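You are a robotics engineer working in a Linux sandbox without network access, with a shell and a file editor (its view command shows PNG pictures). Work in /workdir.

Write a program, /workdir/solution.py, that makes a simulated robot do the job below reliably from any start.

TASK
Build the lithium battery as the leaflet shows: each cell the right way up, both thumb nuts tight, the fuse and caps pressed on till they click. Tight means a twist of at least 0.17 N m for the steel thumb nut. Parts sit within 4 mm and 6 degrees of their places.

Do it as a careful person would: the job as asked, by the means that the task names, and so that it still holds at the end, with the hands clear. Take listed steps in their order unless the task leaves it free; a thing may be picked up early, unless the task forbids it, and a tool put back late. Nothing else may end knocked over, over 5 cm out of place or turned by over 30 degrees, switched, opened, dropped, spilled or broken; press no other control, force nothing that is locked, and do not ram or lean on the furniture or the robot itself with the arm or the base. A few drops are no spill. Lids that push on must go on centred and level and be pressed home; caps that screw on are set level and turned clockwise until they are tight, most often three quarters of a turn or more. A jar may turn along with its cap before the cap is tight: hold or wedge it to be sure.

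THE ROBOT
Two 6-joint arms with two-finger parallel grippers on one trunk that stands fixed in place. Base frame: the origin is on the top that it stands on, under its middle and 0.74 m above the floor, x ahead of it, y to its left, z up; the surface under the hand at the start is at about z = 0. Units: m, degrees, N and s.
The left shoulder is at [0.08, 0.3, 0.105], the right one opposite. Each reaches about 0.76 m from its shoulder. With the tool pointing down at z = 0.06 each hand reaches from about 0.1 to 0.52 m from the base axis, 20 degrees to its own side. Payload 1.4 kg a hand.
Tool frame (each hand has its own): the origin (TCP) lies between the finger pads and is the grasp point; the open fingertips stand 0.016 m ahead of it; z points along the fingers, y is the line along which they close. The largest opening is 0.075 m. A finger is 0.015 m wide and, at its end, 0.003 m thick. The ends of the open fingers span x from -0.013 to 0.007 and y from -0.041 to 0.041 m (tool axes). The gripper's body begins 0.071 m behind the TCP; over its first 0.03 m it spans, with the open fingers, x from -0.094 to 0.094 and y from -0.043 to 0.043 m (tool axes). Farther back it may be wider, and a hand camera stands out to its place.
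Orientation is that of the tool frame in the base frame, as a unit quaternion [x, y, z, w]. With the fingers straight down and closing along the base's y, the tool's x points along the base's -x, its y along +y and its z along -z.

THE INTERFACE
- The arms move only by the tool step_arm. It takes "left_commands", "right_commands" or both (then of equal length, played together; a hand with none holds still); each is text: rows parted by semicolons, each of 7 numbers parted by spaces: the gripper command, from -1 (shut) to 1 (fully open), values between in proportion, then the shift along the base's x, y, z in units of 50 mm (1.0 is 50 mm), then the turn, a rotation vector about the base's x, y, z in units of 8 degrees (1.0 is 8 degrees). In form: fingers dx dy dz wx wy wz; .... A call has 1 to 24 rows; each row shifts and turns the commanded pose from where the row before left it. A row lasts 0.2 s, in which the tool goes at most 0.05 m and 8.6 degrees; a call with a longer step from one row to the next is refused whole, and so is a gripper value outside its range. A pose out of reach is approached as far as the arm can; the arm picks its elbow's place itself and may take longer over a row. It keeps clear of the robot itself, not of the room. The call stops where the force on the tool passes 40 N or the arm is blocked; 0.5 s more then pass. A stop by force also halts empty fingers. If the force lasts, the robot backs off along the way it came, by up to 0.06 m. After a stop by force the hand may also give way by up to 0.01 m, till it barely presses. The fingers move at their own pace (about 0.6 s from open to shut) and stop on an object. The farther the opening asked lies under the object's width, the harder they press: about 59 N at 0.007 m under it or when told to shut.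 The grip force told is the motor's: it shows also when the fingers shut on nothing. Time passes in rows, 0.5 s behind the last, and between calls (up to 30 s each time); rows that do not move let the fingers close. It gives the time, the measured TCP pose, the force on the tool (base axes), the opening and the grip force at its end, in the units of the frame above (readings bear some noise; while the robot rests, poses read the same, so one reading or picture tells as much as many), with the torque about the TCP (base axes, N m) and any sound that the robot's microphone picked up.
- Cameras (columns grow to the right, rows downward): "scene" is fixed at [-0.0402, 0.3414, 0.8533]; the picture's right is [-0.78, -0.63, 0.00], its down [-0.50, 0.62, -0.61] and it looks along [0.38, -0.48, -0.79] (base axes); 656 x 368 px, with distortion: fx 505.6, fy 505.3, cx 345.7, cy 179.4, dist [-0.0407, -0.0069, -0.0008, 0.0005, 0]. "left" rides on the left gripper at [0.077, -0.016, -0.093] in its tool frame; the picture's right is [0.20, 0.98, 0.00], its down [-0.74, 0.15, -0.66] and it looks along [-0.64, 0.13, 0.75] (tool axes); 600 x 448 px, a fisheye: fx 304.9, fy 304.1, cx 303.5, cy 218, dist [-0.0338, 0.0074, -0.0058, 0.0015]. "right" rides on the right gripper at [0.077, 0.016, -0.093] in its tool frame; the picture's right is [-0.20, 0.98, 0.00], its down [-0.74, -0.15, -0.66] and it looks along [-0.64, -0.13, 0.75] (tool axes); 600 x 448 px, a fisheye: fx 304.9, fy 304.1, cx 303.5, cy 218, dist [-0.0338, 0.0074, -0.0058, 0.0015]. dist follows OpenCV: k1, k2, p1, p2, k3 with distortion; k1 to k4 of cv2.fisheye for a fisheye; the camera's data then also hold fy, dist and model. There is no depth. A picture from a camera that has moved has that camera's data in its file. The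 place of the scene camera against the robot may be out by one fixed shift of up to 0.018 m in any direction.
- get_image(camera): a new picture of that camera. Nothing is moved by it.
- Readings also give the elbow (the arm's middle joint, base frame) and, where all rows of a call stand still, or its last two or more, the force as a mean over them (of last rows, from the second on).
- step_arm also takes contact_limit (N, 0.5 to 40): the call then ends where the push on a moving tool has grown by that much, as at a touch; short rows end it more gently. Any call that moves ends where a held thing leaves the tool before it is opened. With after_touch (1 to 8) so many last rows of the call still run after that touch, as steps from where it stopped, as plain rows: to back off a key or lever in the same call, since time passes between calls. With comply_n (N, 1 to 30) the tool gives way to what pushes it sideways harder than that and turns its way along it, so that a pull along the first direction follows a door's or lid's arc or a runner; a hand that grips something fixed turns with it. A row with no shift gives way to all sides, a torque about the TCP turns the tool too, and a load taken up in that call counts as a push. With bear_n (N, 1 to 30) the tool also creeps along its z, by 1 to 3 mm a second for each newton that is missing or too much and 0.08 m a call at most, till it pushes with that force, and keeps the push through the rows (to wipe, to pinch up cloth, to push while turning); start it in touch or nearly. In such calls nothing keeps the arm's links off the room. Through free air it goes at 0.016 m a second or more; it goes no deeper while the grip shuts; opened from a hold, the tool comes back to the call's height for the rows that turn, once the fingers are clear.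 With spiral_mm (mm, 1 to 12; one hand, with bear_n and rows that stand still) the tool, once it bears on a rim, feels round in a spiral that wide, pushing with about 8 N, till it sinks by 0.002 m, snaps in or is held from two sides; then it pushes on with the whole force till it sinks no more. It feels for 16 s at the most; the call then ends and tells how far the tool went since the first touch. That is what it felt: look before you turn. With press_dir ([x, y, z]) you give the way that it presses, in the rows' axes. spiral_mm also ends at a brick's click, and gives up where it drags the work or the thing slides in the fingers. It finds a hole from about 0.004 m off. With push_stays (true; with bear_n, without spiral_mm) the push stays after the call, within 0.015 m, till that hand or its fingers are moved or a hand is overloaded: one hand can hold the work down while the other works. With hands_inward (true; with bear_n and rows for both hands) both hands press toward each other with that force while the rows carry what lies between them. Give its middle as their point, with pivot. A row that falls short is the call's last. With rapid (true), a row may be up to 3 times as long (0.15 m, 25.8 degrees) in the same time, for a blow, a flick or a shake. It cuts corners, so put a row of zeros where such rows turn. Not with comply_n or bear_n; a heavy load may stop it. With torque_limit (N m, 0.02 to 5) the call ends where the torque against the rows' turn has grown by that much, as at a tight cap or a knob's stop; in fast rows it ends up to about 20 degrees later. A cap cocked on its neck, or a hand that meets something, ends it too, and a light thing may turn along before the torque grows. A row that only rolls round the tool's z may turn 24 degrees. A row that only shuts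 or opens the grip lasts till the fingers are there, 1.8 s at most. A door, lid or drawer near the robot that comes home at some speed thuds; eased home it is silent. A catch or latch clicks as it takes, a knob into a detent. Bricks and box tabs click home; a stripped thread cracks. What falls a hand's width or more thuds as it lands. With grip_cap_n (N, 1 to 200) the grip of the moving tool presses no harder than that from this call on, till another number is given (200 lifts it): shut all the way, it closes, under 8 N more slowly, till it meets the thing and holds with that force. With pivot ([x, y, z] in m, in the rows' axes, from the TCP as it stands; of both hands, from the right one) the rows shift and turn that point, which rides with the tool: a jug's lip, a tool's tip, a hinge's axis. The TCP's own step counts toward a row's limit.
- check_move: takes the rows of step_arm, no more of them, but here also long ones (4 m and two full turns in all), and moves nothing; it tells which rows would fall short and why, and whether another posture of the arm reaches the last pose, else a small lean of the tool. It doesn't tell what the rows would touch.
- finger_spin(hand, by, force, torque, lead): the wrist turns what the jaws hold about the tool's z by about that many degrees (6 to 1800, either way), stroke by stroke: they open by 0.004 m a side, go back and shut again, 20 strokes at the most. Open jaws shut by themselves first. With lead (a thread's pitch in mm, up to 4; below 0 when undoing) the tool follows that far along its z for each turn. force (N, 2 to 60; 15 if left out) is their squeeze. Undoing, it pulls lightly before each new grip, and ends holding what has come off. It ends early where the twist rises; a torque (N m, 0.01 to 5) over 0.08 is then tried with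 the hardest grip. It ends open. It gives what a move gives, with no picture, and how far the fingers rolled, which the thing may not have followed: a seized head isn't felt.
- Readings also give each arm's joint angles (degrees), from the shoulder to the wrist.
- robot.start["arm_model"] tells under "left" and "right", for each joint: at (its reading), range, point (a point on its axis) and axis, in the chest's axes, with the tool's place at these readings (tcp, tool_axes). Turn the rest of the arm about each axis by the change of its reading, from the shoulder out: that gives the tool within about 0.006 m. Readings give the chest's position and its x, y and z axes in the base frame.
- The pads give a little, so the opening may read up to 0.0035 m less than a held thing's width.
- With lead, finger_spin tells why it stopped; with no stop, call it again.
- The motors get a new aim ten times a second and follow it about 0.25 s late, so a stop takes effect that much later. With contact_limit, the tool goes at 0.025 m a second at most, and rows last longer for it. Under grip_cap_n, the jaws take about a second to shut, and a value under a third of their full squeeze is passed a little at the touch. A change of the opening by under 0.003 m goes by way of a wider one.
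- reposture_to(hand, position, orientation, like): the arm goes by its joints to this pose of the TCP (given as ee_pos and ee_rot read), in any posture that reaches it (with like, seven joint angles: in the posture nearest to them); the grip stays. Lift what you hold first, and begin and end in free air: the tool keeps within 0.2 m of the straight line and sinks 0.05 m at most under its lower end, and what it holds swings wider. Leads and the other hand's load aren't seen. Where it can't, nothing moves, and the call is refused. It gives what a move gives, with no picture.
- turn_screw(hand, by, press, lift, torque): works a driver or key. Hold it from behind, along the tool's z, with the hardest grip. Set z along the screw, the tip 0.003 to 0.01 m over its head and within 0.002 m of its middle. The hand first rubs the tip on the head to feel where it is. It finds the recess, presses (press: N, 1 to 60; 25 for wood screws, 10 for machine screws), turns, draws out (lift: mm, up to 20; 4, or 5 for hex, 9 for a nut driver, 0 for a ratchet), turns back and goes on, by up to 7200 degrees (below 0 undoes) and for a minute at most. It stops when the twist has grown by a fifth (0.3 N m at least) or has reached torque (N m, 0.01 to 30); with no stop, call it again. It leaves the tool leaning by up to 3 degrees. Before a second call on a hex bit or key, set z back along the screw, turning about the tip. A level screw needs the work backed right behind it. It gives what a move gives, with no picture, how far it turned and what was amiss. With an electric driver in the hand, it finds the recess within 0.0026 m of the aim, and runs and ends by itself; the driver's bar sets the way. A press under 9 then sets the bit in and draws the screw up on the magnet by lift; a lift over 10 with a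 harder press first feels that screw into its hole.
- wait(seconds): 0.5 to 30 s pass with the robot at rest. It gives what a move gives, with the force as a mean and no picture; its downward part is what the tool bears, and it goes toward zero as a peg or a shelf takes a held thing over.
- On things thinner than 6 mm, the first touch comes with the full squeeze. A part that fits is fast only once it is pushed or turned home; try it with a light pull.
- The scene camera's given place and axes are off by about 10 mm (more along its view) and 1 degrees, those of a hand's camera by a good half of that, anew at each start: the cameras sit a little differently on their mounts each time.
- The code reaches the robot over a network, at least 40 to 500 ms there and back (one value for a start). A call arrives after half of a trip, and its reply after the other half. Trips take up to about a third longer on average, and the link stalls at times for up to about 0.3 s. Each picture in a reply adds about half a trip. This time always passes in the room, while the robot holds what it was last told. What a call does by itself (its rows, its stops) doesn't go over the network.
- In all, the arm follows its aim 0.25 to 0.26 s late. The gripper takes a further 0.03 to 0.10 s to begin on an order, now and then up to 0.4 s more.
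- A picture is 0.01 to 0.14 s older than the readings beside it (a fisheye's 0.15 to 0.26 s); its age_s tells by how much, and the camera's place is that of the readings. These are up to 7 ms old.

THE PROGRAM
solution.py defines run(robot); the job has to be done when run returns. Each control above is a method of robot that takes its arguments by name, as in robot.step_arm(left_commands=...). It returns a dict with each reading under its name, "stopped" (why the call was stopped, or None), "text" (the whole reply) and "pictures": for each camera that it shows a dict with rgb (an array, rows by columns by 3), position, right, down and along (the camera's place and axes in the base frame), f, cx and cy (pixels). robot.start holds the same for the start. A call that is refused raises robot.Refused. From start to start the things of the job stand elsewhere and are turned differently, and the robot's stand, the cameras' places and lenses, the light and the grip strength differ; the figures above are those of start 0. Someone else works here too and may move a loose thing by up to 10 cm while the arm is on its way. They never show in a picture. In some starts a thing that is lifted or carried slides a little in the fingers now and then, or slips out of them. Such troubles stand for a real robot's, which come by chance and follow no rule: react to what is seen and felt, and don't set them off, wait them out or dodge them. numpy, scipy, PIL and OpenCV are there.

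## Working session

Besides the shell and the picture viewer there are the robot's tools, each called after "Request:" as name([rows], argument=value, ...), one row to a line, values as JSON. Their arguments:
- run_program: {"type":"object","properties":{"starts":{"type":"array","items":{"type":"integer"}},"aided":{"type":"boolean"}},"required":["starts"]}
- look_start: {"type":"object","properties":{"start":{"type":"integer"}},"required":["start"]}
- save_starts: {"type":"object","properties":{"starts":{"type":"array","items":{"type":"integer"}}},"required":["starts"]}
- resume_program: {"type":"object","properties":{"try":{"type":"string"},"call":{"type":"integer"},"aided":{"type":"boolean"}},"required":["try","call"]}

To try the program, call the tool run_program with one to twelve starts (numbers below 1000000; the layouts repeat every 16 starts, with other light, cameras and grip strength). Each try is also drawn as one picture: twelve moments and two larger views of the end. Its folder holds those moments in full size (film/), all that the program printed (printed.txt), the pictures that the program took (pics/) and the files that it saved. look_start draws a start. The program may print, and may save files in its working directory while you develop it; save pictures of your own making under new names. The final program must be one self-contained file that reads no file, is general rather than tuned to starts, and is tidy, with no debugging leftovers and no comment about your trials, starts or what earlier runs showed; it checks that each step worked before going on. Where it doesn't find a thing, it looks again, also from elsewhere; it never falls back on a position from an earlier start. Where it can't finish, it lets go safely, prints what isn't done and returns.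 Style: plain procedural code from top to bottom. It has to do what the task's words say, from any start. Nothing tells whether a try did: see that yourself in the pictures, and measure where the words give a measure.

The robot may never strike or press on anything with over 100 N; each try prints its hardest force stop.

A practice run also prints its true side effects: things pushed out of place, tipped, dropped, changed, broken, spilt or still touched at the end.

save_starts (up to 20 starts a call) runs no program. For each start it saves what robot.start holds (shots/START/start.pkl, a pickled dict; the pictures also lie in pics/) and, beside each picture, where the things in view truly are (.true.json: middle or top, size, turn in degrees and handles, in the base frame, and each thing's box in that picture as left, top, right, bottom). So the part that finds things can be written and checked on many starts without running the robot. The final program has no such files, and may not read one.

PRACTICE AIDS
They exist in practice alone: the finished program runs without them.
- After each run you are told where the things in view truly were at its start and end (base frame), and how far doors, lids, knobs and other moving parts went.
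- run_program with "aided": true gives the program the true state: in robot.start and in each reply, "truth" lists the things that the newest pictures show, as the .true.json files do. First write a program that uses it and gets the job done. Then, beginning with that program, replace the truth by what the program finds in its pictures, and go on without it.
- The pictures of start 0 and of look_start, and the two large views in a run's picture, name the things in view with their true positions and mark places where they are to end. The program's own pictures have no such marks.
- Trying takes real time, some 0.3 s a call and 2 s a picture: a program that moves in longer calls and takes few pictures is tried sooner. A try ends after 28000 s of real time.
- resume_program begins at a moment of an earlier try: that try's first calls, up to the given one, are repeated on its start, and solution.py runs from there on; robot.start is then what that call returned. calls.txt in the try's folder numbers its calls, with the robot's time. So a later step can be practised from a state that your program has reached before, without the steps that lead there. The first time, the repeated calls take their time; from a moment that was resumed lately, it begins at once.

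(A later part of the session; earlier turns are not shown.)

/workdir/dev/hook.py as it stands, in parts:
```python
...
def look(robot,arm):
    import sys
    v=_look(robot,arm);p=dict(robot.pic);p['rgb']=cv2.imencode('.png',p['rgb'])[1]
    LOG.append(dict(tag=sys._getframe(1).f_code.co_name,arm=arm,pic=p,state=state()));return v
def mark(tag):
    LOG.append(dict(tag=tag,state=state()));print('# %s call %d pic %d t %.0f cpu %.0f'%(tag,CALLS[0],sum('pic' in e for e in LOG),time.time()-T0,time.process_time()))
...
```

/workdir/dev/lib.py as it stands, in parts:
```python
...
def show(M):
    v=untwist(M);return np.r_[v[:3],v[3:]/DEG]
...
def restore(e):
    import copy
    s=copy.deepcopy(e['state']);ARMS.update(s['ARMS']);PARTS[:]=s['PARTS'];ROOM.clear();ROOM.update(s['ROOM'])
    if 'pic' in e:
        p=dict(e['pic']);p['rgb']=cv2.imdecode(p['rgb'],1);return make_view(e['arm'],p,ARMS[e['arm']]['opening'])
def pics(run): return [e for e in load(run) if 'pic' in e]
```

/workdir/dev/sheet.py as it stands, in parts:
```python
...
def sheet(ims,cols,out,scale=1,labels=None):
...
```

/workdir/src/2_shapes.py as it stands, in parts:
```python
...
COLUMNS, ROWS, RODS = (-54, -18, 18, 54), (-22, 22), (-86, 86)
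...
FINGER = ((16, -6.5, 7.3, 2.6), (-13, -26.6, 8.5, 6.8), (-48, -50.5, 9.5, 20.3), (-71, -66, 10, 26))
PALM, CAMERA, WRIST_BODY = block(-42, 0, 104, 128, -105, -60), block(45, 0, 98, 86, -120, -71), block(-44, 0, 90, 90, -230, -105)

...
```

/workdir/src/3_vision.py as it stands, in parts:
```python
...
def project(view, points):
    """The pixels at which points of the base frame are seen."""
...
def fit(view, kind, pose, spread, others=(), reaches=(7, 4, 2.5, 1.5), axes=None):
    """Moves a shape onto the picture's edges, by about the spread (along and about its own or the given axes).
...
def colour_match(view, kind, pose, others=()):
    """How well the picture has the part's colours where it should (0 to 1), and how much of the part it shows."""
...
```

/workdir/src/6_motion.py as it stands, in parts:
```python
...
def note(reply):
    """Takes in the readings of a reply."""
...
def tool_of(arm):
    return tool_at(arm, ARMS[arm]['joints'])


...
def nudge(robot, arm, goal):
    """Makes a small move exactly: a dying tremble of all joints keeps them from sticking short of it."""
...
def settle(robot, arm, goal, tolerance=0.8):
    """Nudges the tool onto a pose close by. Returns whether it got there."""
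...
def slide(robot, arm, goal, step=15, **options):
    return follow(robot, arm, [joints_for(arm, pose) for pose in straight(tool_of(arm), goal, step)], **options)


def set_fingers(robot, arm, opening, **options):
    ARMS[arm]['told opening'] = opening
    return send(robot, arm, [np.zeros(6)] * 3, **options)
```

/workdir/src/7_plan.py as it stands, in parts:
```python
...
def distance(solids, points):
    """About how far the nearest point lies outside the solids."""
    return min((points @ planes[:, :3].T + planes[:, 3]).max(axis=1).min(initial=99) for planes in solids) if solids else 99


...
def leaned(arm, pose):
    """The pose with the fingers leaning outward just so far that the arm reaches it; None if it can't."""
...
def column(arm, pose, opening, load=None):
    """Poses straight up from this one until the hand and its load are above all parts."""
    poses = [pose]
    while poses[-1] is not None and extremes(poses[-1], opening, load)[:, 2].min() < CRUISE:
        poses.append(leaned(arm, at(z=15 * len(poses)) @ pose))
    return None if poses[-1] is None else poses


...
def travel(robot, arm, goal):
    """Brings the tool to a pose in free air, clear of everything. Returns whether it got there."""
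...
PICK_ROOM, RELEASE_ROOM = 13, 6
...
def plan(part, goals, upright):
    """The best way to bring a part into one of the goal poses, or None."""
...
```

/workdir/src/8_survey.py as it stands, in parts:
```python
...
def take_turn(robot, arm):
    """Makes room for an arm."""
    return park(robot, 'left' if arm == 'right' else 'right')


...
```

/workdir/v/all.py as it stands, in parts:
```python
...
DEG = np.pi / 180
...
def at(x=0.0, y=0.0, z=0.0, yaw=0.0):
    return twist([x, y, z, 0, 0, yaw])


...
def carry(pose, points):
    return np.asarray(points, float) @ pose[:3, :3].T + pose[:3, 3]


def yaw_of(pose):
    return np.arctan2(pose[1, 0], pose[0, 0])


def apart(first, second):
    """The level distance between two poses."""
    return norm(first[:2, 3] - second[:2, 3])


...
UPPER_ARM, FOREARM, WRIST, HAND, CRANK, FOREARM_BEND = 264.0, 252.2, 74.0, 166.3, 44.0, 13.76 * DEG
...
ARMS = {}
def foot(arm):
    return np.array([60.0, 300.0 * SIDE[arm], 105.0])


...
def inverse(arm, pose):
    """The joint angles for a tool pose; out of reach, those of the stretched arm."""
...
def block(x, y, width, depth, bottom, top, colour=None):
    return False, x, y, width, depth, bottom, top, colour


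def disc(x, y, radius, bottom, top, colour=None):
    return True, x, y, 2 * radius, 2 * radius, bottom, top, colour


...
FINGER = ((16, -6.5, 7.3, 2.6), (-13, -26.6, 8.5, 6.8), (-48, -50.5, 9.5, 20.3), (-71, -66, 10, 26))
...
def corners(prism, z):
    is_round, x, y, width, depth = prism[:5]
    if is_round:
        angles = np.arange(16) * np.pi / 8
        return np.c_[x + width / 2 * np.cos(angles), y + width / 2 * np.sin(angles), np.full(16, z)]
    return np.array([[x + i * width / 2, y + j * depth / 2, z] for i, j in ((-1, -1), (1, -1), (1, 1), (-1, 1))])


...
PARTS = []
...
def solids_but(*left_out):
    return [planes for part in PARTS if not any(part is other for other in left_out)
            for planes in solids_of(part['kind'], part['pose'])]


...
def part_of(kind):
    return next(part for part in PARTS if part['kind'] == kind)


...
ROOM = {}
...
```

```bash
cd /workdir; cat src/6_motion.py src/7_plan.py src/8_survey.py
```

```text
# ---------------------------------------------------------------- moving an arm
# Friction lets each joint trail its command by a play, to the side it last came from (its heading).
# A joint that is to turn back is therefore first commanded across its play.

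PLAY = np.array([0.18, 0.45, 0.4, 0.3, 0.3, 0.28]) * DEG
AT_REST = 0.15 * DEG
SWING = np.array([0.35, 0.55, 0.5, 0.5, 0.5, 0.45]) * DEG
TREMBLE = (1, -1, 1, -0.8, 0.6, -0.4, 0)


def note(reply):
    """Takes in the readings of a reply."""
    for arm, state in ARMS.items():
        given = at(*np.multiply(reply[arm + '_ee_pos'], 1000))
        given[:3, :3] = Rotation.from_quat(reply[arm + '_ee_rot']).as_matrix()
        state.update(joints=inverse(arm, given), opening=1000 * reply[arm + '_gripper_width'])
    return reply


def tool_of(arm):
    return tool_at(arm, ARMS[arm]['joints'])


def send(robot, arm, steps, **options):
    """Plays steps (shift and turn in base axes) with the fingers as they are told to be."""
    fingers = 2 * ARMS[arm]['told opening'] / OPEN - 1
    rows = []
    for step in steps:
        count = int(max(norm(step[:3]) / 45, norm(step[3:]) / (8 * DEG))) + 1
        rows += [' '.join(f'{value:.5f}' for value in [fingers, *step[:3] / count / 50, *step[3:] / count / (8 * DEG)])] * count
    for first in range(0, len(rows), 24):
        reply = note(robot.step_arm(**{arm + '_commands': ';'.join(rows[first:first + 24])}, **options))
        if reply['stopped']:
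            ARMS[arm]['heading'] = np.zeros(6)
            break
    return reply


def steps_between(arm, aims):
    poses = [forward(arm, joints) for joints in aims]
    return [np.concatenate([after[:3, 3] - before[:3, 3], untwist(after @ inv(before))[3:]])
            for before, after in zip(poses, poses[1:])]


def follow(robot, arm, path, **options):
    """Moves through a list of joint readings in one go."""
    state = ARMS[arm]
    last = state['joints']
    aims = [last + PLAY * state['heading']]
    for joints in path:
        moves = np.abs(joints - last) > AT_REST
        state['heading'] = np.where(moves, np.sign(joints - last), state['heading'])
        last = np.where(moves, joints, last)
        aims.append(joints + PLAY * state['heading'])
    return send(robot, arm, steps_between(arm, aims), **options)


def quiet_swing(arm, joints):
    """Directions in which all joints can swing together while the fingertips move least."""
    tip = forward(arm, joints) @ at(z=20)
    shifts = np.array([(forward(arm, joints + swing) @ at(z=20) - tip)[:3, 3] for swing in np.diag(SWING)])
    signs = np.array(list(itertools.product((1,), *[(1, -1)] * 5)))
    return signs[norm(signs @ shifts, axis=1).argmin()]


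def nudge(robot, arm, goal):
    """Makes a small move exactly: a dying tremble of all joints keeps them from sticking short of it."""
    state = ARMS[arm]
    joints = joints_for(arm, goal)
    if state['heading'].any() or state['swing'] is None:
        state['swing'] = SWING * quiet_swing(arm, joints)
    aims = [state['joints'] + PLAY * state['heading']] + [joints + share * state['swing'] for share in TREMBLE]
    state['heading'] = np.zeros(6)
    return send(robot, arm, steps_between(arm, aims))


def miss(pose, goal):
    """How far a pose is from its goal in mm; height and turn count less."""
    turned = untwist(inv(goal) @ pose)[3:]
    return norm(np.concatenate([(pose - goal)[:3, 3] * [1, 1, 0.5], 0.5 * turned / DEG]))


def settle(robot, arm, goal, tolerance=0.8):
    """Nudges the tool onto a pose close by. Returns whether it got there."""
    for _ in range(6):
        if miss(tool_of(arm), goal) < tolerance:
            return True
        nudge(robot, arm, goal)
    return miss(tool_of(arm), goal) < tolerance


def straight(start, goal, step=15):
    """Poses on the straight way from one pose to another, without the first."""
    change = untwist(inv(start) @ goal)
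    count = int(max(norm(change[:3]) / step, norm(change[3:]) / (5 * DEG))) + 1
    return [start @ twist(change * (index + 1) / count) for index in range(count)]


def slide(robot, arm, goal, step=15, **options):
    return follow(robot, arm, [joints_for(arm, pose) for pose in straight(tool_of(arm), goal, step)], **options)


def set_fingers(robot, arm, opening, **options):
    ARMS[arm]['told opening'] = opening
    return send(robot, arm, [np.zeros(6)] * 3, **options)


# ---------------------------------------------------------------- room to move

CRUISE = 138
POSTS = np.vstack([outline(disc(x, y, 55, 0, 0), z)[:, :3] for x, y, top in ((0, 0, 400), (60, 300, 150), (60, -300, 150))
                   for z in range(0, top, 10)])
BODY_CORNERS = np.vstack([corners(prism, z) for prism in (PALM, CAMERA, WRIST_BODY) for z in prism[5:7]])


def obstacles(*left_out):
    """Points on everything that stands on the bench."""
    return np.vstack([POSTS] + [carry(part['pose'], SKINS[part['kind']][0]) for part in PARTS
                                if not any(part is other for other in left_out)])


def extremes(tool, opening, load=None):
    """The corners of the hand and of its load, which is a kind of part with its pose in the hand."""
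    tips = [(x, side * (opening / 2 + thick), z) for z, *ends, thick in FINGER[:3] for x in ends for side in (-1, 1)]
    held = [carry(load[1], corners(prism, z)) for prism in SHAPES[load[0]] for z in prism[5:7]] if load else []
    return carry(tool, np.vstack([tips, BODY_CORNERS, *held]))


def distance(solids, points):
    """About how far the nearest point lies outside the solids."""
    return min((points @ planes[:, :3].T + planes[:, 3]).max(axis=1).min(initial=99) for planes in solids) if solids else 99


def clearance(arm, tool, opening, points, load=None):
    """The least distance, up to 15 mm, from the elbow, the hand and its load to these points and to the room."""
    outer = extremes(tool, opening, load)
    near = points[np.all((points > outer.min(axis=0) - 15) & (points < outer.max(axis=0) + 15), axis=1)]
    solids = hand_solids(tool, opening) + (solids_of(load[0], tool @ load[1]) if load else [])
    swing, shoulder = inverse(arm, tool)[:2]
    elbow = foot(arm) + [0, np.sin(swing) * (20 + UPPER_ARM * np.sin(shoulder)) - 50, 200]
    return min(15, distance(solids, near), distance(ROOM.values(), np.vstack([outer, elbow])),
               carry(tool, BODY_CORNERS)[:, 2].min())


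def leaned(arm, pose):
    """The pose with the fingers leaning outward just so far that the arm reaches it; None if it can't."""
    out = pose[:2, 3] - foot(arm)[:2]
    axis = np.array([out[1], -out[0], 0]) / norm(out)
    for angle in np.arange(0, 51, 2.5) * DEG:
        tilted = pose.copy()
        tilted[:3, :3] = turn(*axis * angle)[:3, :3] @ pose[:3, :3]
        if leeway(joints_for(arm, tilted)) > 3 * DEG:
            return tilted
    return None


def column(arm, pose, opening, load=None):
    """Poses straight up from this one until the hand and its load are above all parts."""
    poses = [pose]
    while poses[-1] is not None and extremes(poses[-1], opening, load)[:, 2].min() < CRUISE:
        poses.append(leaned(arm, at(z=15 * len(poses)) @ pose))
    return None if poses[-1] is None else poses


def sweep(stops):
    """Joint readings on the way through a list of them, without the first."""
    return [joints for start, end in zip(stops, stops[1:])
            for joints in np.linspace(start, end, int(np.abs(end - start).max() / (4 * DEG)) + 2)[1:]]


def routes(arm, goal, opening, load):
    """Ways to a pose, the plainest first: straight; up, across and down; the same with the arm drawn in."""
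    start = tool_of(arm)
    if miss(start, goal) < 60:
        yield [joints_for(arm, pose) for pose in straight(start, goal)]
    up, down = ([joints_for(arm, pose) for pose in column(arm, end, opening, load) or [end]] for end in (start, goal))
    for radius, height in ((None, None), (280, 230), (220, 280)):
        stops = [up[-1], down[-1]]
        if radius:
            hub = joints_for(arm, leaned(arm, at(*foot(arm)[:2], height) @ at(x=radius) @ DOWN))
            swing = np.clip((up[-1][0] + down[-1][0]) / 2, *sorted([-15 * DEG * SIDE[arm], -60 * DEG * SIDE[arm]]))
            stops[1:1] = [np.r_[turned, hub[1:5], end[5]] for turned, end in (
                (up[-1][0], up[-1]), (swing, up[-1]), (swing, down[-1]), (down[-1][0], down[-1]))]
        yield up[1:] + up[-1:] + sweep(stops) + down[::-1]


def travel(robot, arm, goal):
    """Brings the tool to a pose in free air, clear of everything. Returns whether it got there."""
    held = ARMS[arm]['held']
    load, points = held and (held['kind'], held['in hand']), obstacles(held)
    opening = max(ARMS[arm]['opening'], ARMS[arm]['told opening'])
    wanted = min(9, *(clearance(arm, end, opening, points, load) - 1 for end in (tool_of(arm), goal)))
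    tried = []
    for path in routes(arm, goal, opening, load):
        tried.append((min(clearance(arm, tool_at(arm, joints), opening, points, load) for joints in path), path))
        if tried[-1][0] >= wanted:
            break
    room, path = max(tried, key=lambda entry: entry[0])
    return room > min(0, wanted) and not follow(robot, arm, path + path[-1:])['stopped']


# ---------------------------------------------------------------- choosing a grasp
# A grip is (x, y, turns, width, height of the fingertips, top of what they hold, cost).

QUARTERS, ALL_ROUND = np.arange(4) * np.pi / 2, np.arange(24) * np.pi / 12
ALONG_Y, ALONG_X = QUARTERS[::2], QUARTERS[1::2]
GRIPS = {
    'plus cell': [(0, 0, [0], 32, 46, 70, 0), (0, 0, [0], 32, 56, 70, 0.3)],
    'frame': [(x, 0, ALONG_X, 12, 1.5, 9, 0) for x in (-36, 36)] + [(0, y, ALONG_Y, 15.8, 1.5, 9, 0.1) for y in (-40, 40)],
    'red link': [(0, -12, ALL_ROUND, 14, 12, 25, 0)],
    'wide link': [(0, 0, ALONG_Y, 15, 6.5, 17, 0), (0, 0, ALONG_X, 27, 6.5, 17, 0.1)],
    'cover': [(0, 24, ALONG_Y, 12, 18, 31, 0), (0, 24, ALONG_X, 52, 18, 31, 0.3)],
    'nut': [(0, 0, [0], 23.6, 4.5, 17, 0)],
    'fuse': [(0, 0, ALONG_Y, 17, 13, 26, 0), (0, 0, ALONG_X, 22, 13, 26, 0)],
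    'red cap': [(0, 0, [0], 20, 4, 17, 0)],
}
GRIPS.update({'minus cell': GRIPS['plus cell'], 'black link': GRIPS['red link'], 'black cap': GRIPS['red cap']})
TILTS = np.array([0, 8, 16, 24, 32, 40]) * DEG
PICK_ROOM, RELEASE_ROOM = 13, 6


def grasps_of(kind):
    """Ways to hold a part: the tool's pose in the part's frame, the width held and a cost."""
    for (x, y, turns, width, tips, top, cost), tilt in itertools.product(GRIPS[kind], TILTS):
        half = (top - tips) / 2
        for yaw in turns:
            tool = at(x, y, tips + half * np.cos(tilt) + 7 * np.sin(tilt), yaw) @ turn(y=-tilt) @ DOWN @ at(z=half - 16)
            if distance(hand_solids(tool, width + RELEASE_ROOM), SKINS[kind][0]) > 1:
                yield tool, width, cost + tilt ** 2 * 2


def alike(kind, pose):
    """The poses in which a part looks as in this one."""
    return [pose @ at(yaw=yaw) for yaw in (np.arange(0, 6.2, PERIOD[kind]) if PERIOD[kind] else ALL_ROUND)]


def access(arm, kind, pose, grasp, opening, upright, points):
    """The cost of holding a part in this pose and of the way up from there; inf where it can't be done.

    The first stretch of that way, of the length upright, is made without leaning.
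    """
    tool, load = pose @ grasp, (kind, inv(grasp))
    slack = min(leeway(joints_for(arm, at(z=height) @ tool)) for height in (-3, upright)) / DEG
    if slack < 3:
        return np.inf
    room = clearance(arm, tool, opening, points)
    poses = column(arm, tool, opening, load) if room > 1 else None
    if poses is None:
        return np.inf
    for above in poses[1:]:
        room = min(room, clearance(arm, above, opening, points, load if above[2, 3] > tool[2, 3] + upright else None))
        if room < 1:
            return np.inf
    return 2 / min(room, 8) + 2 / min(slack, 12)


def plan(part, goals, upright):
    """The best way to bring a part into one of the goal poses, or None."""
    kind, points, best = part['kind'], obstacles(part), {'cost': np.inf}
    for (grasp, width, cost), arm in itertools.product(sorted(grasps_of(kind), key=lambda entry: entry[2]), SIDE):
        if cost + 0.83 > best['cost']:
            break
        picks = [(access(arm, kind, pose, grasp, width + PICK_ROOM, 20, points), pose) for pose in alike(kind, part['pose'])]
        pick_cost, start = min(picks, key=lambda entry: entry[0])
        if cost + pick_cost + 0.41 < best['cost']:
            places = [(access(arm, kind, pose, grasp, width + RELEASE_ROOM, upright, points), pose)
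                      for goal in goals for pose in alike(kind, goal)]
            place_cost, end = min(places, key=lambda entry: entry[0])
            if cost + pick_cost + place_cost < best['cost']:
                best = {'cost': cost + pick_cost + place_cost, 'arm': arm, 'grasp': grasp, 'width': width, 'start': start, 'end': end}
    return best if best['cost'] < np.inf else None


# ---------------------------------------------------------------- looking round

GROUPS = (('cover', 'frame'), ('plus cell', 'minus cell'), ('wide link', 'red link', 'black link'),
          ('fuse', 'red cap', 'nut', 'black cap'))
# Where to look from: (x, y from the holder, yaw in degrees).
STATIONS = {'right': ((330, 0, 0), (340, -140, -25), (200, -160, -25), (300, 30, -60), (330, -20, 70), (340, 140, 35),
                      (210, 190, 20), (160, 40, 0)),
            'left': ((330, 330, 0), (170, 300, -10), (340, 170, -30), (220, 120, -60), (300, 40, -20))}


def look(robot, arm):
    return make_view(arm, robot.get_image(camera=arm)['pictures'][arm], ARMS[arm]['opening'])


def over(arm, x, y, yaw, height=178):
    """A pose for looking down, or None where the arm can't take one."""
    pose = leaned(arm, at(x, y, height, yaw) @ DOWN)
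    return pose if pose is not None and -pose[2, 2] > np.cos(38 * DEG) and norm([x, y] - foot(arm)[:2]) > 150 else None


def park(robot, arm):
    """Draws an arm back to its own side."""
    pose = over(arm, 235, 300 * SIDE[arm] + (70 if arm == 'left' else -10), 0, 200)
    return miss(tool_of(arm), pose) < 30 or travel(robot, arm, pose)


def take_turn(robot, arm):
    """Makes room for an arm."""
    return park(robot, 'left' if arm == 'right' else 'right')


def survey_view(robot, arm, x, y, yaw, views):
    """Looks from one place, if the arm gets there, and adds the view."""
    pose = over(arm, x, y, yaw)
    if pose is None or not take_turn(robot, arm) or not travel(robot, arm, pose):
        return
    view = look(robot, arm)
    mounts = [other['fitted mount'] for other in views if other['arm'] == arm and other['fitted mount'] is not None]
    view['fitted mount'] = fit_mount(view) if len(mounts) < 3 else None
    if view['fitted mount'] is not None and not mounts:
        ARMS[arm]['mount'] = view['mount'] = view['fitted mount']
    view['sightings'] = sight_landmarks(view, views)
    views.append(view)


def survey(robot):
    """Calibrates both arms on the big parts and finds all parts. Returns whether none is missing."""
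    views = []
    for x, y, yaw in ((260, -210, 0), (300, -90, 20), (300, -310, -10), (220, 0, 30), (360, -180, 45)):
        survey_view(robot, 'right', x, y, yaw * DEG, views)
        if views and 'holder' in views[-1]['sightings']:
            break
    else:
        return False
    middle = (views[-1]['tool'] @ views[-1]['mount'] @ views[-1]['sightings']['holder'])[1, 3]
    for dx, dy, dyaw in ((0, 0, 0), (-40, 50, 20), (30, 25, -15)):
        for arm, stations in STATIONS.items():
            for x, y, yaw in stations:
                survey_view(robot, arm, x + dx, middle + y + dy, (yaw + dyaw) * DEG, views)
            calibrate(views)
        PARTS.clear()
        find_parts(views, ['holder'], BENCH)
        if PARTS:
            holder = part_of('holder')
            find_parts(views, GROUPS[0], around(holder['pose'], 400))
            area = map_room(views)
            for kinds in GROUPS[1:]:
                find_parts(views, kinds, area)
            votes = marks_shown(views, holder['pose']) - marks_shown(views, holder['pose'] @ at(yaw=np.pi))
            holder['pose'] = holder['pose'] @ at(yaw=0 if votes > 0 else np.pi)
            if len(PARTS) == sum(NEEDED.values()) and abs(votes) > 1:
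                return True
    return False


def begin(robot):
    PARTS.clear()
    ROOM.clear()
    for arm in SIDE:
        ARMS[arm] = {'errors': np.zeros(8), 'mount': GIVEN_MOUNT[arm], 'wood': np.array([0.25, 0.16, 0.075]),
                     'heading': np.zeros(6), 'swing': None, 'told opening': OPEN, 'held': None}
    note(robot.start)
```

```bash
cd /workdir; cat dev/mk.py dev/hook.py dev/lib.py dev/e6.py dev/t10.py
```

```text
# mk.py exp.py [run tag [k]]: solution.py = src + hooks + experiment (+ state at a mark of an earlier run)
import sys,glob,pickle,base64,zlib
src=''.join(open(f).read() for f in sorted(glob.glob('/workdir/src/[0-9]*.py')))
if len(sys.argv)>1:
    src=src.replace('def run(robot)','def main(robot)')+'\n'+open('/workdir/dev/hook.py').read()+'\n'+open(sys.argv[1]).read()
    if len(sys.argv)>2:
        L=[e for e in pickle.load(open(glob.glob('/workdir/runs/%s*'%sys.argv[2])[0]+'/log.pkl','rb')) if e['tag']==sys.argv[3]]
        s=L[int(sys.argv[4]) if len(sys.argv)>4 else 0]['state'];print('resume at call',s['calls'])
        src+='\nSTATE=%r\n'%base64.b64encode(zlib.compress(pickle.dumps(s)))
open('/workdir/solution.py','w').write(src)
# ---- development hooks (not part of the final program)
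import pickle,copy,time,base64,zlib,traceback
np.set_printoptions(suppress=True,linewidth=220,precision=1)
LOG=[];CALLS=[0];NP=[0];T0=time.time()
def show(M):
    v=untwist(M);return np.r_[v[:3],v[3:]/DEG]
class Wrap:
    def __init__(s,r): s.r=r;s.start=r.start;s.Refused=r.Refused
    def __getattr__(s,n):
        def f(**k):
            r=getattr(s.r,n)(**k);CALLS[0]+=1
            if n=='get_image': NP[0]+=1;s.pic=r['pictures'][k['camera']]
            else:
                s.last=r
                if r.get('stopped'): print('  STOP@%d'%CALLS[0],r['stopped'])
                for l in r['text'].split('\n'):
                    if not l.startswith(('t:','left','right','chest')) and l.strip(): print('  TEXT@%d'%CALLS[0],l[:300])
            return r
        return f
def state(): return copy.deepcopy(dict(ARMS=ARMS,PARTS=PARTS,ROOM=ROOM,calls=CALLS[0]))
_look=look
def look(robot,arm):
    import sys
    v=_look(robot,arm);p=dict(robot.pic);p['rgb']=cv2.imencode('.png',p['rgb'])[1]
    LOG.append(dict(tag=sys._getframe(1).f_code.co_name,arm=arm,pic=p,state=state()));return v
def mark(tag):
    LOG.append(dict(tag=tag,state=state()));print('# %s call %d pic %d t %.0f cpu %.0f'%(tag,CALLS[0],sum('pic' in e for e in LOG),time.time()-T0,time.process_time()))
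def run(robot):
    w=Wrap(robot)
    try:
        if 'STATE' in globals():
            s=pickle.loads(zlib.decompress(base64.b64decode(STATE)));ARMS.update(s['ARMS']);PARTS[:]=s['PARTS'];ROOM.update(s['ROOM']);CALLS[0]=s['calls']
        dev(w)
    except Exception: print(traceback.format_exc()[-1500:])
    pickle.dump(LOG,open('log.pkl','wb'))
import glob,pickle,sys,os,time
sys.path.insert(0,'/workdir/dev')
exec(compile(''.join(open(f).read() for f in sorted(glob.glob('/workdir/src/[0-9]*.py'))),'/workdir/v/all.py','exec'))
open('/workdir/v/all.py','w').write(''.join(open(f).read() for f in sorted(glob.glob('/workdir/src/[0-9]*.py'))))
from sheet import sheet
np.set_printoptions(suppress=True,linewidth=200,precision=2)
SETS=sorted(glob.glob('/workdir/runs/00[78]_start*'),key=lambda s:int(s.split('start')[1])%16)
def reset():
    for a in SIDE: ARMS[a]=dict(errors=np.zeros(8),mount=GIVEN_MOUNT[a].copy())
def rgb(view): return (255*np.clip(view['light'],0,1)**(0.75/2.2)).astype(np.uint8)
def draw(view,items,s=2,crop=None,others=()):
    im=cv2.resize(rgb(view),None,fx=s,fy=s,interpolation=cv2.INTER_CUBIC);U=[]
    for it in items:
        kind,pose=it[:2]
        E=visible_edges(view,kind,pose,others)
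        if not len(E): continue
        u=project(view,carry(pose,E[:,:3]));U.append(u)
        for p in (u+0.5)*s-0.5: cv2.circle(im,tuple((p*16).round().astype(int)),14,it[2] if len(it)>2 else (0,255,0),-1,cv2.LINE_AA,4)
    if crop is not None and U:
        u=np.vstack(U);a=np.maximum(u.min(0)-crop,0).astype(int)*s;b=(u.max(0)+crop).astype(int)*s;im=im[a[1]:b[1],a[0]:b[0]]
    return im[::-1,::-1]
def show(M):
    v=untwist(M);return np.r_[v[:3],v[3:]/DEG]
def load(run):
    return pickle.load(open(glob.glob('/workdir/runs/%s*'%run)[0]+'/log.pkl','rb'))
def restore(e):
    import copy
    s=copy.deepcopy(e['state']);ARMS.update(s['ARMS']);PARTS[:]=s['PARTS'];ROOM.clear();ROOM.update(s['ROOM'])
    if 'pic' in e:
        p=dict(e['pic']);p['rgb']=cv2.imdecode(p['rgb'],1);return make_view(e['arm'],p,ARMS[e['arm']]['opening'])
def pics(run): return [e for e in load(run) if 'pic' in e]
def dev(robot):
    begin(robot);print(survey(robot),len(PARTS),[round(p['sure'],2) for p in PARTS]);mark('surveyed')
    for a in SIDE: print(ARMS[a]['errors']/DEG,show(inv(GIVEN_MOUNT[a])@ARMS[a]['mount']))
    park(robot,'left')
    for yaw in (0,-60,70):
        travel(robot,'right',over('right',250,-110,yaw*DEG,190))
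        if yaw==0: travel(robot,'left',leaned('left',at(250,100,260,-90*DEG)@turn(y=-40*DEG)@DOWN))
        look(robot,'left');LOG[-1]['state']['ARMS']['right']['joints']=ARMS['right']['joints']
    travel(robot,'right',over('right',250,-290,0,190));look(robot,'left')
    for k in range(8):
        g=at(*np.random.normal(0,1.5,3))@tool_of('right');E=[]
        for i in range(4): nudge(robot,'right',g);E.append(miss(tool_of('right'),g))
        print(np.round(E,2).tolist())
exec(open('/workdir/dev/lib.py').read())
def go(n):
    V,A=pickle.load(open('/workdir/v/cal%s.pkl'%n,'rb'));ARMS.update(A);P,R=pickle.load(open('/workdir/v/parts%s.pkl'%n,'rb'));PARTS[:]=P;ROOM.update(R)
    H=PARTS[0]['pose'];t=time.time();txt=''
    def do(p,goals,straight,last=True):
        nonlocal txt
        b=plan(p,goals,straight)
        if b: 
            p['pose']=b['end'];p['seat']=1;txt+=' %s%s:%s%d/%.1f'%(p['kind'][0],p['kind'].split()[-1][0],b['arm'][0].upper(),round(np.arccos(-b['grasp'][2,2])/DEG),b['cost'])
        elif last: txt+=' %s:FAIL(%d,%d)'%(p['kind'],*p['pose'][:2,3]);p['pose']=goals[0];p['seat']=1
        return b
    free={'plus cell':[H@at(x,y,6) for x in COLUMNS[::2] for y in ROWS],'minus cell':[H@at(x,y,6) for x in COLUMNS[1::2] for y in ROWS]}
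    for k in range(8):
        C=sorted([p for p in PARTS if 'cell' in p['kind'] and not p['seat']],key=lambda p:-norm(p['pose'][:2,3]-foot('right')[:2]))
        for p in C:
            if do(p,free[p['kind']],25,p is C[-1]) or p is C[-1]: break
        free[p['kind']]=[g for g in free[p['kind']] if apart(g,p['pose'])>1]
    do(part_of('frame'),[H@at(z=76)],42)
    for k,x in(('red link',-54),('wide link',0),('black link',54)): do(part_of(k),[H@at(x,0,76)],14)
    do(part_of('cover'),[H@at(z=85)],34)
    for p,x in zip([p for p in PARTS if p['kind']=='nut'],RODS): do(p,[H@at(x,0,106)],12)
    do(part_of('fuse'),[H@at(0,-20,100)],13)
    for k,x in(('red cap',-54),('black cap',54)): do(part_of(k),[H@at(x,-12,101)],18)
    print('L%d'%(n%16),txt,'t%.0f'%(time.time()-t),flush=True)
if __name__=='__main__':
    from multiprocessing import Pool
    Pool(2).map(go,[32,17,18,19,21,22,23,24,25,27,28,29,30,31][:int(sys.argv[1])],1)
```

```bash
cd /workdir; ls runs | tail -8; cat dev/sheet.py; export OMP_NUM_THREADS=1 OPENBLAS_NUM_THREADS=1; cat > /tmp/a.py <<'E'
exec(open('/workdir/dev/lib.py').read())
P=pics('012_start0')[-4:]
ims=[cv2.imdecode(e['pic']['rgb'],1)[::-1,::-1] for e in P]
im=np.vstack([np.hstack(ims[:2]),np.hstack(ims[2:])])
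cv2.imwrite('/workdir/v/a.png',cv2.resize(im[...,::-1],None,fx=1.4,fy=1.4,interpolation=cv2.INTER_CUBIC))
E
python3 /tmp/a.py
```

```text
009_start1
009_start2
010_start0
010_start1
011_start0
011_start1
012_start0
012_start1
import sys,pickle,cv2,numpy as np
def sheet(ims,cols,out,scale=1,labels=None):
    ims=[cv2.resize(np.ascontiguousarray(i),None,fx=scale,fy=scale,interpolation=cv2.INTER_AREA if scale<1 else cv2.INTER_CUBIC) for i in ims]
    H=max(i.shape[0] for i in ims);W=max(i.shape[1] for i in ims)
    rows=(len(ims)+cols-1)//cols;S=np.zeros((rows*H,cols*W,3),np.uint8)
    for k,i in enumerate(ims):
        if i.ndim==2: i=np.dstack([i]*3)
        i=i.copy()
        if labels: cv2.putText(i,str(labels[k]),(3,16),0,0.55,(255,255,0),2)
        S[k//cols*H:k//cols*H+i.shape[0],k%cols*W:k%cols*W+i.shape[1]]=i
    cv2.imwrite(out,S[...,::-1])
if __name__=='__main__':
    L=pickle.load(open(sys.argv[1]+'/log.pkl','rb'));idx=eval(sys.argv[2]);cols=int(sys.argv[3]);sc=float(sys.argv[4])
    idx=[i for i in idx if i<len(L)]
    sheet([L[i]['pic']['rgb'][::-1,::-1] if L[i]['cam']!='scene' else L[i]['pic']['rgb'] for i in idx],cols,'/workdir/v/a.png',sc,[f"{i} {L[i]['tag']}" for i in idx])
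```

View /workdir/v/a.png

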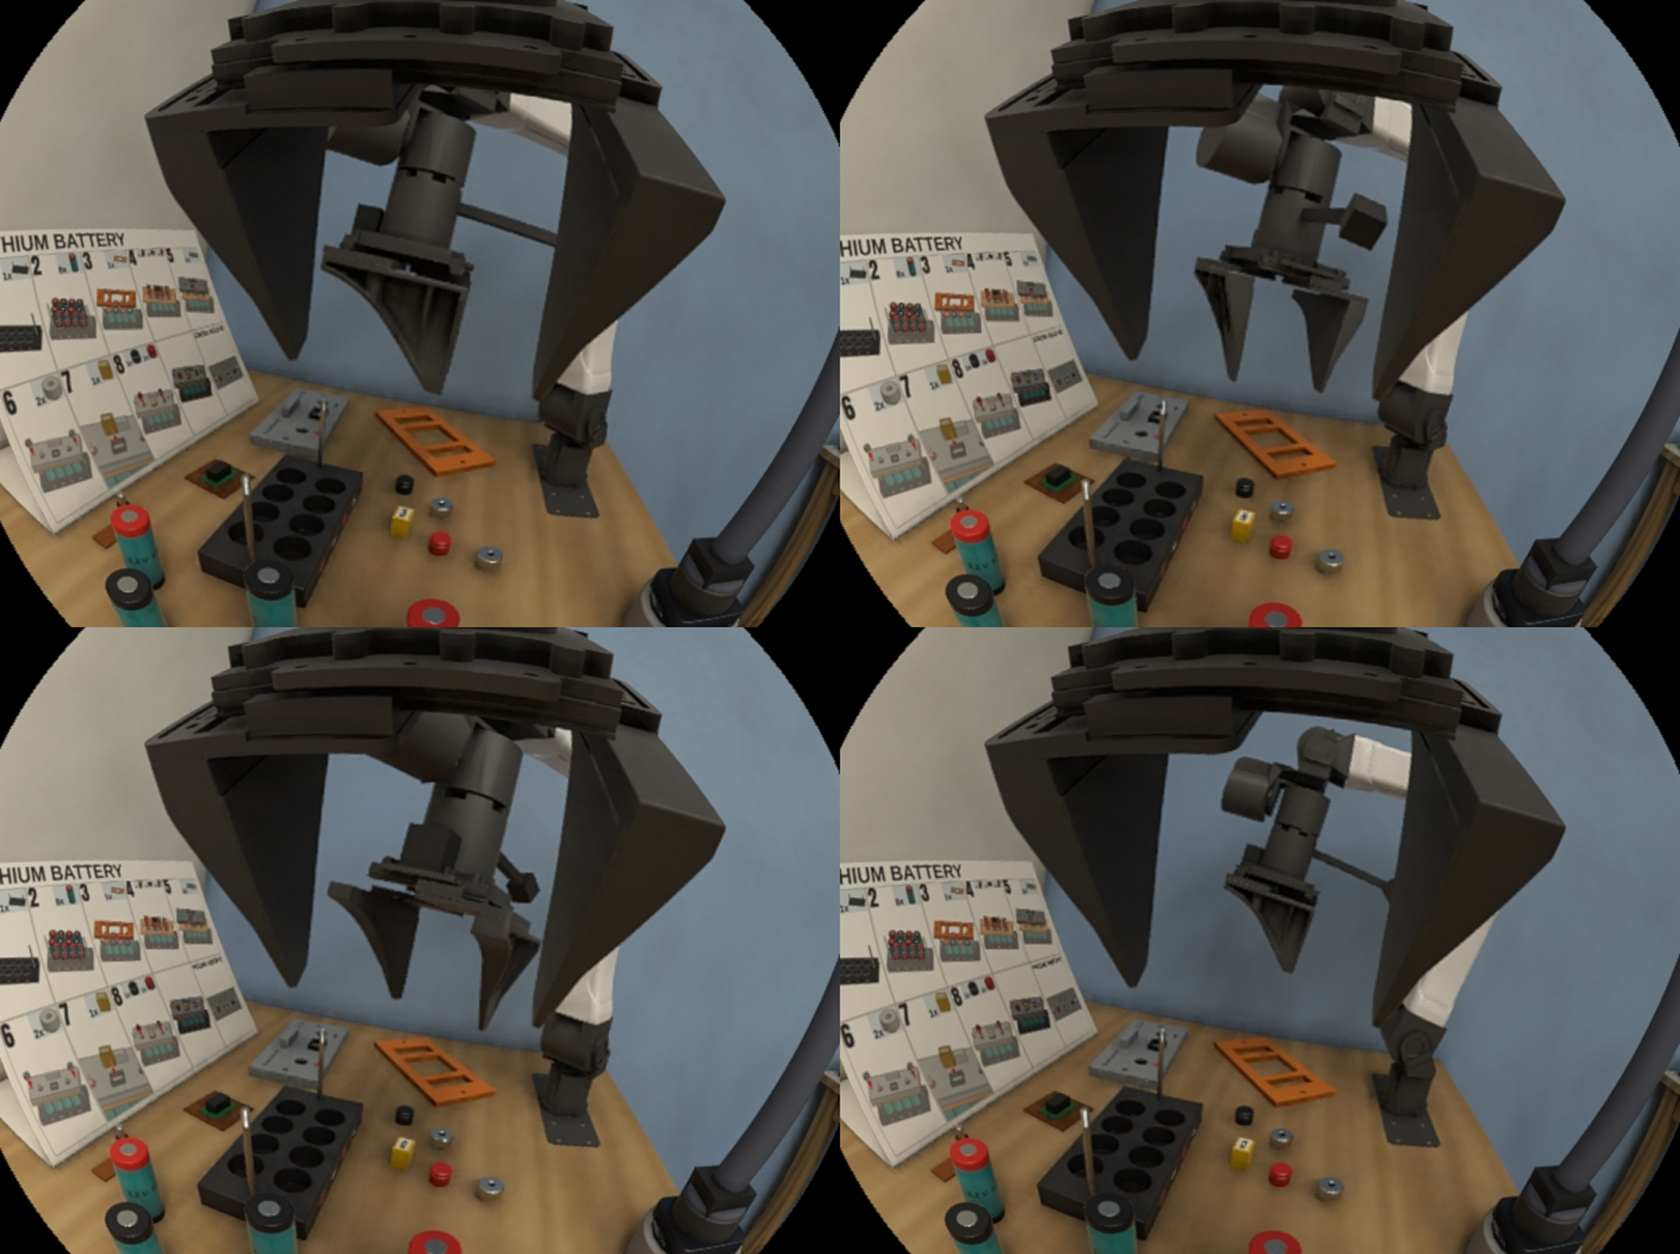

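View /workdir/start0/pics/000_scene.png

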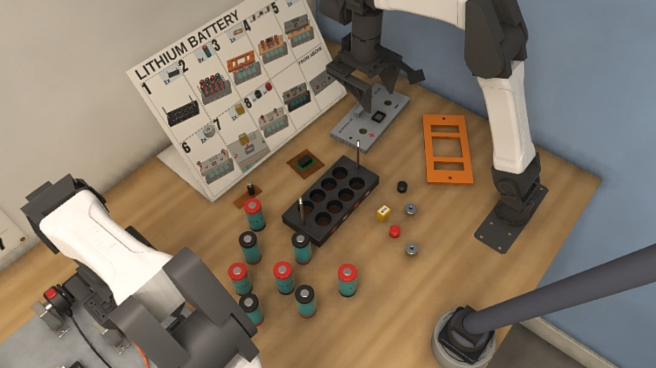

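```bash
cd /workdir; export OMP_NUM_THREADS=1 OPENBLAS_NUM_THREADS=1; cat > /tmp/a.py <<'E'
exec(open('/workdir/dev/lib.py').read())
P=pics('012_start0')[-4:]
PR=[disc(-44,0,52,-92,-62),block(-44,0,66,130,-80,-62),disc(-44,0,32,-230,-92),block(88,19,44,40,-125,-80)]
ims=[]
for e in P[:3]:
    v=restore(e);T=tool_of('right');s=5
    im=cv2.resize((255*np.clip(v['light'],0,1)**(0.55/2.2)).astype(np.uint8),None,fx=s,fy=s,interpolation=cv2.INTER_CUBIC)
    U=[]
    def poly(pts,c,closed=True):
        u=project(v,pts);U.append(u);cv2.polylines(im,[(((u+.5)*s-.5)*16).round().astype(np.int32)],closed,c,1,cv2.LINE_AA,4)
    for k,p in enumerate(PR):
        c=[(255,0,0),(0,255,0),(0,0,255),(255,0,255)][k]
        a,b=carry(T,corners(p,p[5])),carry(T,corners(p,p[6]));poly(a,c);poly(b,c)
        if not p[0]:
            for i in range(4): poly(np.array([a[i],b[i]]),c)
    for sd in(-1,1):
        for z,lo,hi,t in FINGER: poly(carry(T,[(lo,sd*37.5,z),(hi,sd*37.5,z),(hi,sd*(37.5+t),z),(lo,sd*(37.5+t),z)]),(255,255,0))
    ims.append(im[130*s:410*s,190*s:400*s][::-1,::-1])
sheet(ims,3,'/workdir/v/a.png',0.62)
E
python3 /tmp/a.py
```

```text
(no output)
```

View /workdir/v/a.png

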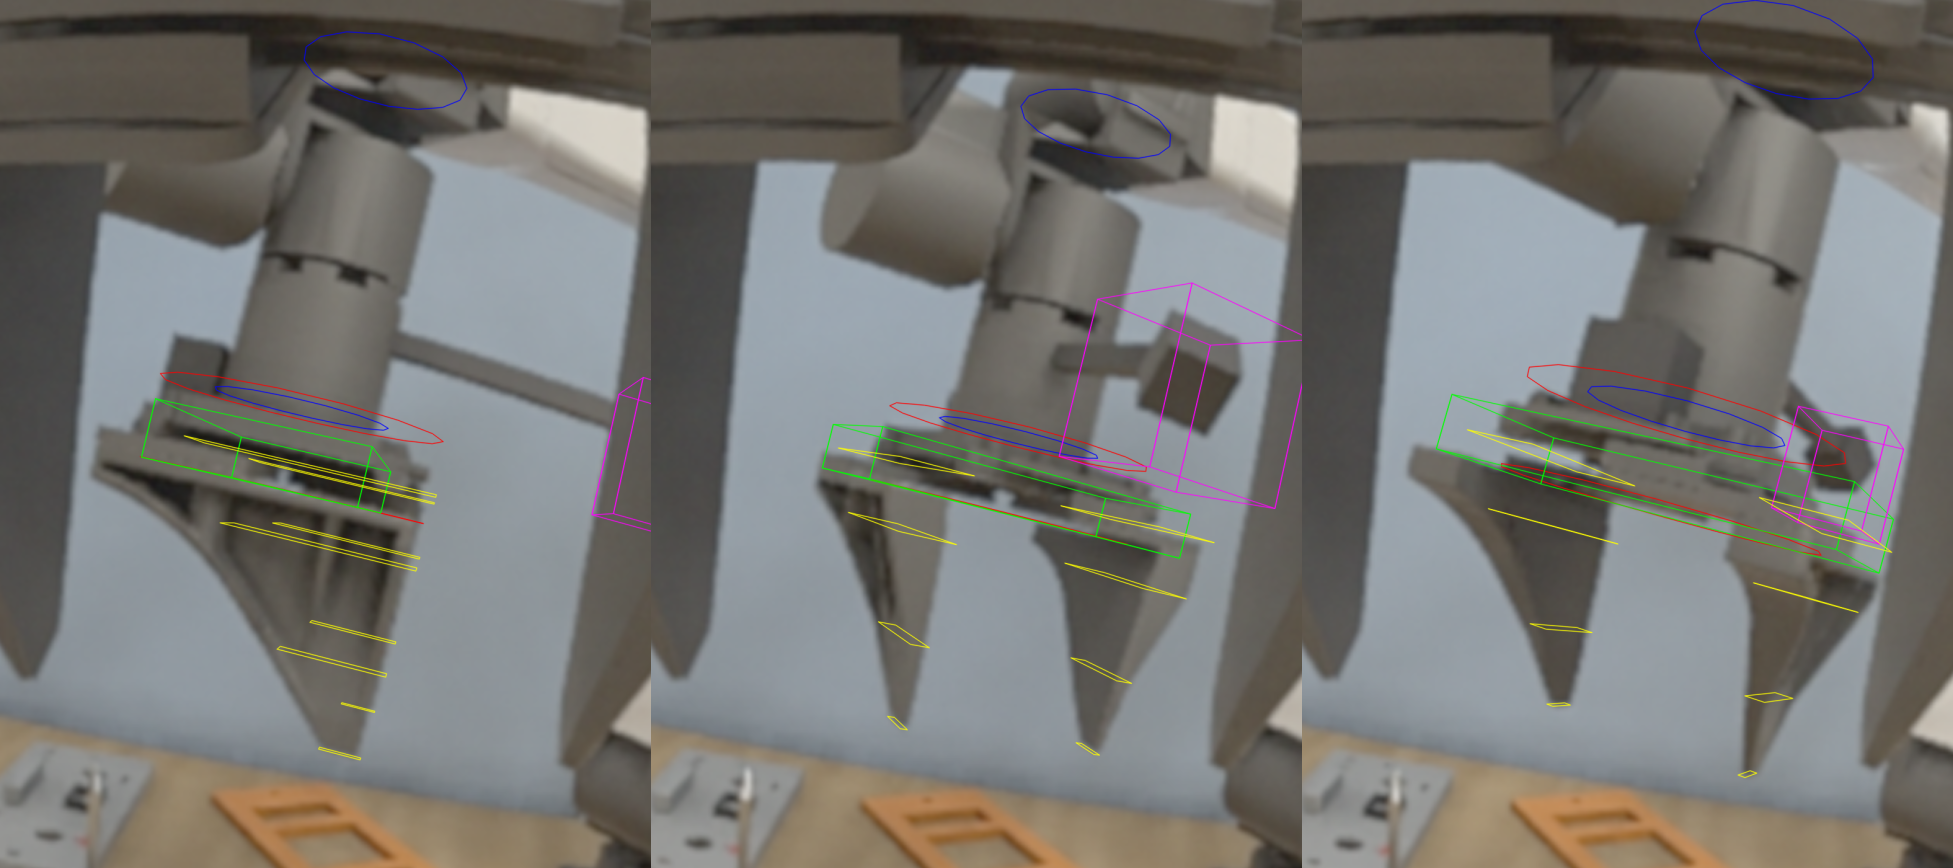

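```bash
cd /workdir; python3 - <<'E'
import re
p='src/2_shapes.py';s=open(p).read()
s=s.replace("block(-42, 0, 104, 128, -105, -60), block(45, 0, 98, 86, -120, -71), block(-44, 0, 90, 90, -230, -105)","block(-42, 0, 104, 112, -110, -58), block(45, 0, 118, 72, -128, -86), block(-44, 0, 70, 70, -230, -110)")
open(p,'w').write(s)
p='src/7_plan.py';s=open(p).read()
s=s.replace("""    swing, shoulder = inverse(arm, tool)[:2]
    elbow = foot(arm) + [0, np.sin(swing) * (20 + UPPER_ARM * np.sin(shoulder)) - 50, 200]
    return min(15, distance(solids, near), distance(ROOM.values(), np.vstack([outer, elbow])),
""","""    swing, shoulder, *_, roll = inverse(arm, tool)
    elbow = foot(arm) + [0, np.sin(swing) * (20 + UPPER_ARM * np.sin(shoulder)) - 50, 200]
    motor = carry(tool @ at(-CRANK, 0, -HAND, -roll), [[-88, -28, 0], [-88, 28, 0]])
    return min(15, distance(solids, near), distance(ROOM.values(), np.vstack([outer, elbow, motor])),
""")
open(p,'w').write(s)
E
cat > dev/e7.py <<'E'
NEAR = np.array([4, 4, 2, 0.7*DEG, 0.7*DEG, 3*DEG])
IN_HAND = np.array([4, 1, 4, 1*DEG, 8*DEG, 3*DEG])
def sight(view,part,spread=NEAR,axes=None):
    others=solids_but(part)
    pose,support,count=fit(view,part['kind'],part['pose'],spread,others,(10,7,4,2.5,1.5),axes)
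    match,shown=colour_match(view,part['kind'],pose,others)
    print('   %s moved'%part['kind'],show(inv(part['pose'])@pose),'sup %.2f n %d match %.2f shown %.2f'%(support,count,match,shown))
    part['pose']=pose
def watch(robot,arm,anchor):
    view=look(robot,arm);p=ARMS[arm]['held']
    p['pose']=view['tool']@p['in hand'];sight(view,p,IN_HAND,view['tool']);p['in hand']=inv(view['tool'])@p['pose']
    if anchor: sight(view,anchor)
    return view
def F(robot,arm): return np.array(robot.last[arm+'_contact_force'])
def dev(robot):
    note(robot.start);H=part_of('holder')
    free={'plus cell':[at(x,y,6) for x in COLUMNS[::2] for y in ROWS],'minus cell':[at(x,y,6) for x in COLUMNS[1::2] for y in ROWS]}
    for k in range(3):
        p=sorted([p for p in PARTS if 'cell' in p['kind'] and p['seat'] is None],key=lambda p:norm(p['pose'][:2,3]-foot('right')[:2]))[0]
        w=plan(p,[H['pose']@g for g in free[p['kind']]],25);arm=w['arm'];print(p['kind'],arm,w['cost'],show(w['grasp']))
        seat=inv(H['pose'])@w['end'];free[p['kind']]=[g for g in free[p['kind']] if apart(g,seat)>1]
        take_turn(robot,arm);ARMS[arm]['told opening']=w['width']+PICK_ROOM;p['pose']=w['start']
        travel(robot,arm,column(arm,w['start']@w['grasp'],45)[-1]);sight(look(robot,arm),p)
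        g=lambda: at(*p['pose'][:3,3],yaw_of(p['pose']))@w['grasp']
        travel(robot,arm,leaned(arm,at(z=32)@g()));sight(look(robot,arm),p)
        slide(robot,arm,g());print('miss',show(inv(g())@tool_of(arm)));settle(robot,arm,g(),1.2);print('miss',show(inv(g())@tool_of(arm)))
        r=set_fingers(robot,arm,0);print('w',ARMS[arm]['opening'],r[arm+'_grip_force'])
        p['in hand']=inv(tool_of(arm))@p['pose'];ARMS[arm]['held']=p
        slide(robot,arm,leaned(arm,at(z=25)@tool_of(arm)));watch(robot,arm,None);print('in hand',show(p['in hand']@w['grasp']))
        goal=lambda z: H['pose']@at(z=z)@seat@inv(p['in hand'])
        travel(robot,arm,column(arm,goal(0),32,(p['kind'],p['in hand']))[-1]);watch(robot,arm,H)
        travel(robot,arm,goal(35));watch(robot,arm,H)
        slide(robot,arm,goal(24));mark('hover')
        for i in range(3):
            settle(robot,arm,goal(23),0.5);watch(robot,arm,H);e=show(inv(H['pose']@seat)@p['pose']);print('off',e,F(robot,arm))
            if norm(e[:2])<0.4: break
        for z in (18,14,8,0,-4):
            nudge(robot,arm,goal(z));print(z,show(inv(H['pose']@seat)@tool_of(arm)@p['in hand']),F(robot,arm))
        watch(robot,arm,H);print('off',show(inv(H['pose']@seat)@p['pose']))
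        settle(robot,arm,tool_of(arm));set_fingers(robot,arm,w['width']+RELEASE_ROOM);ARMS[arm]['held']=None;p['seat']=seat
        slide(robot,arm,leaned(arm,at(z=35)@tool_of(arm)));v=look(robot,arm);sight(v,p);sight(v,H);print('end',show(inv(H['pose']@seat)@p['pose']));mark('placed')
E
python3 dev/mk.py dev/e7.py 012_start0 surveyed
```

```text
resume at call 27
```

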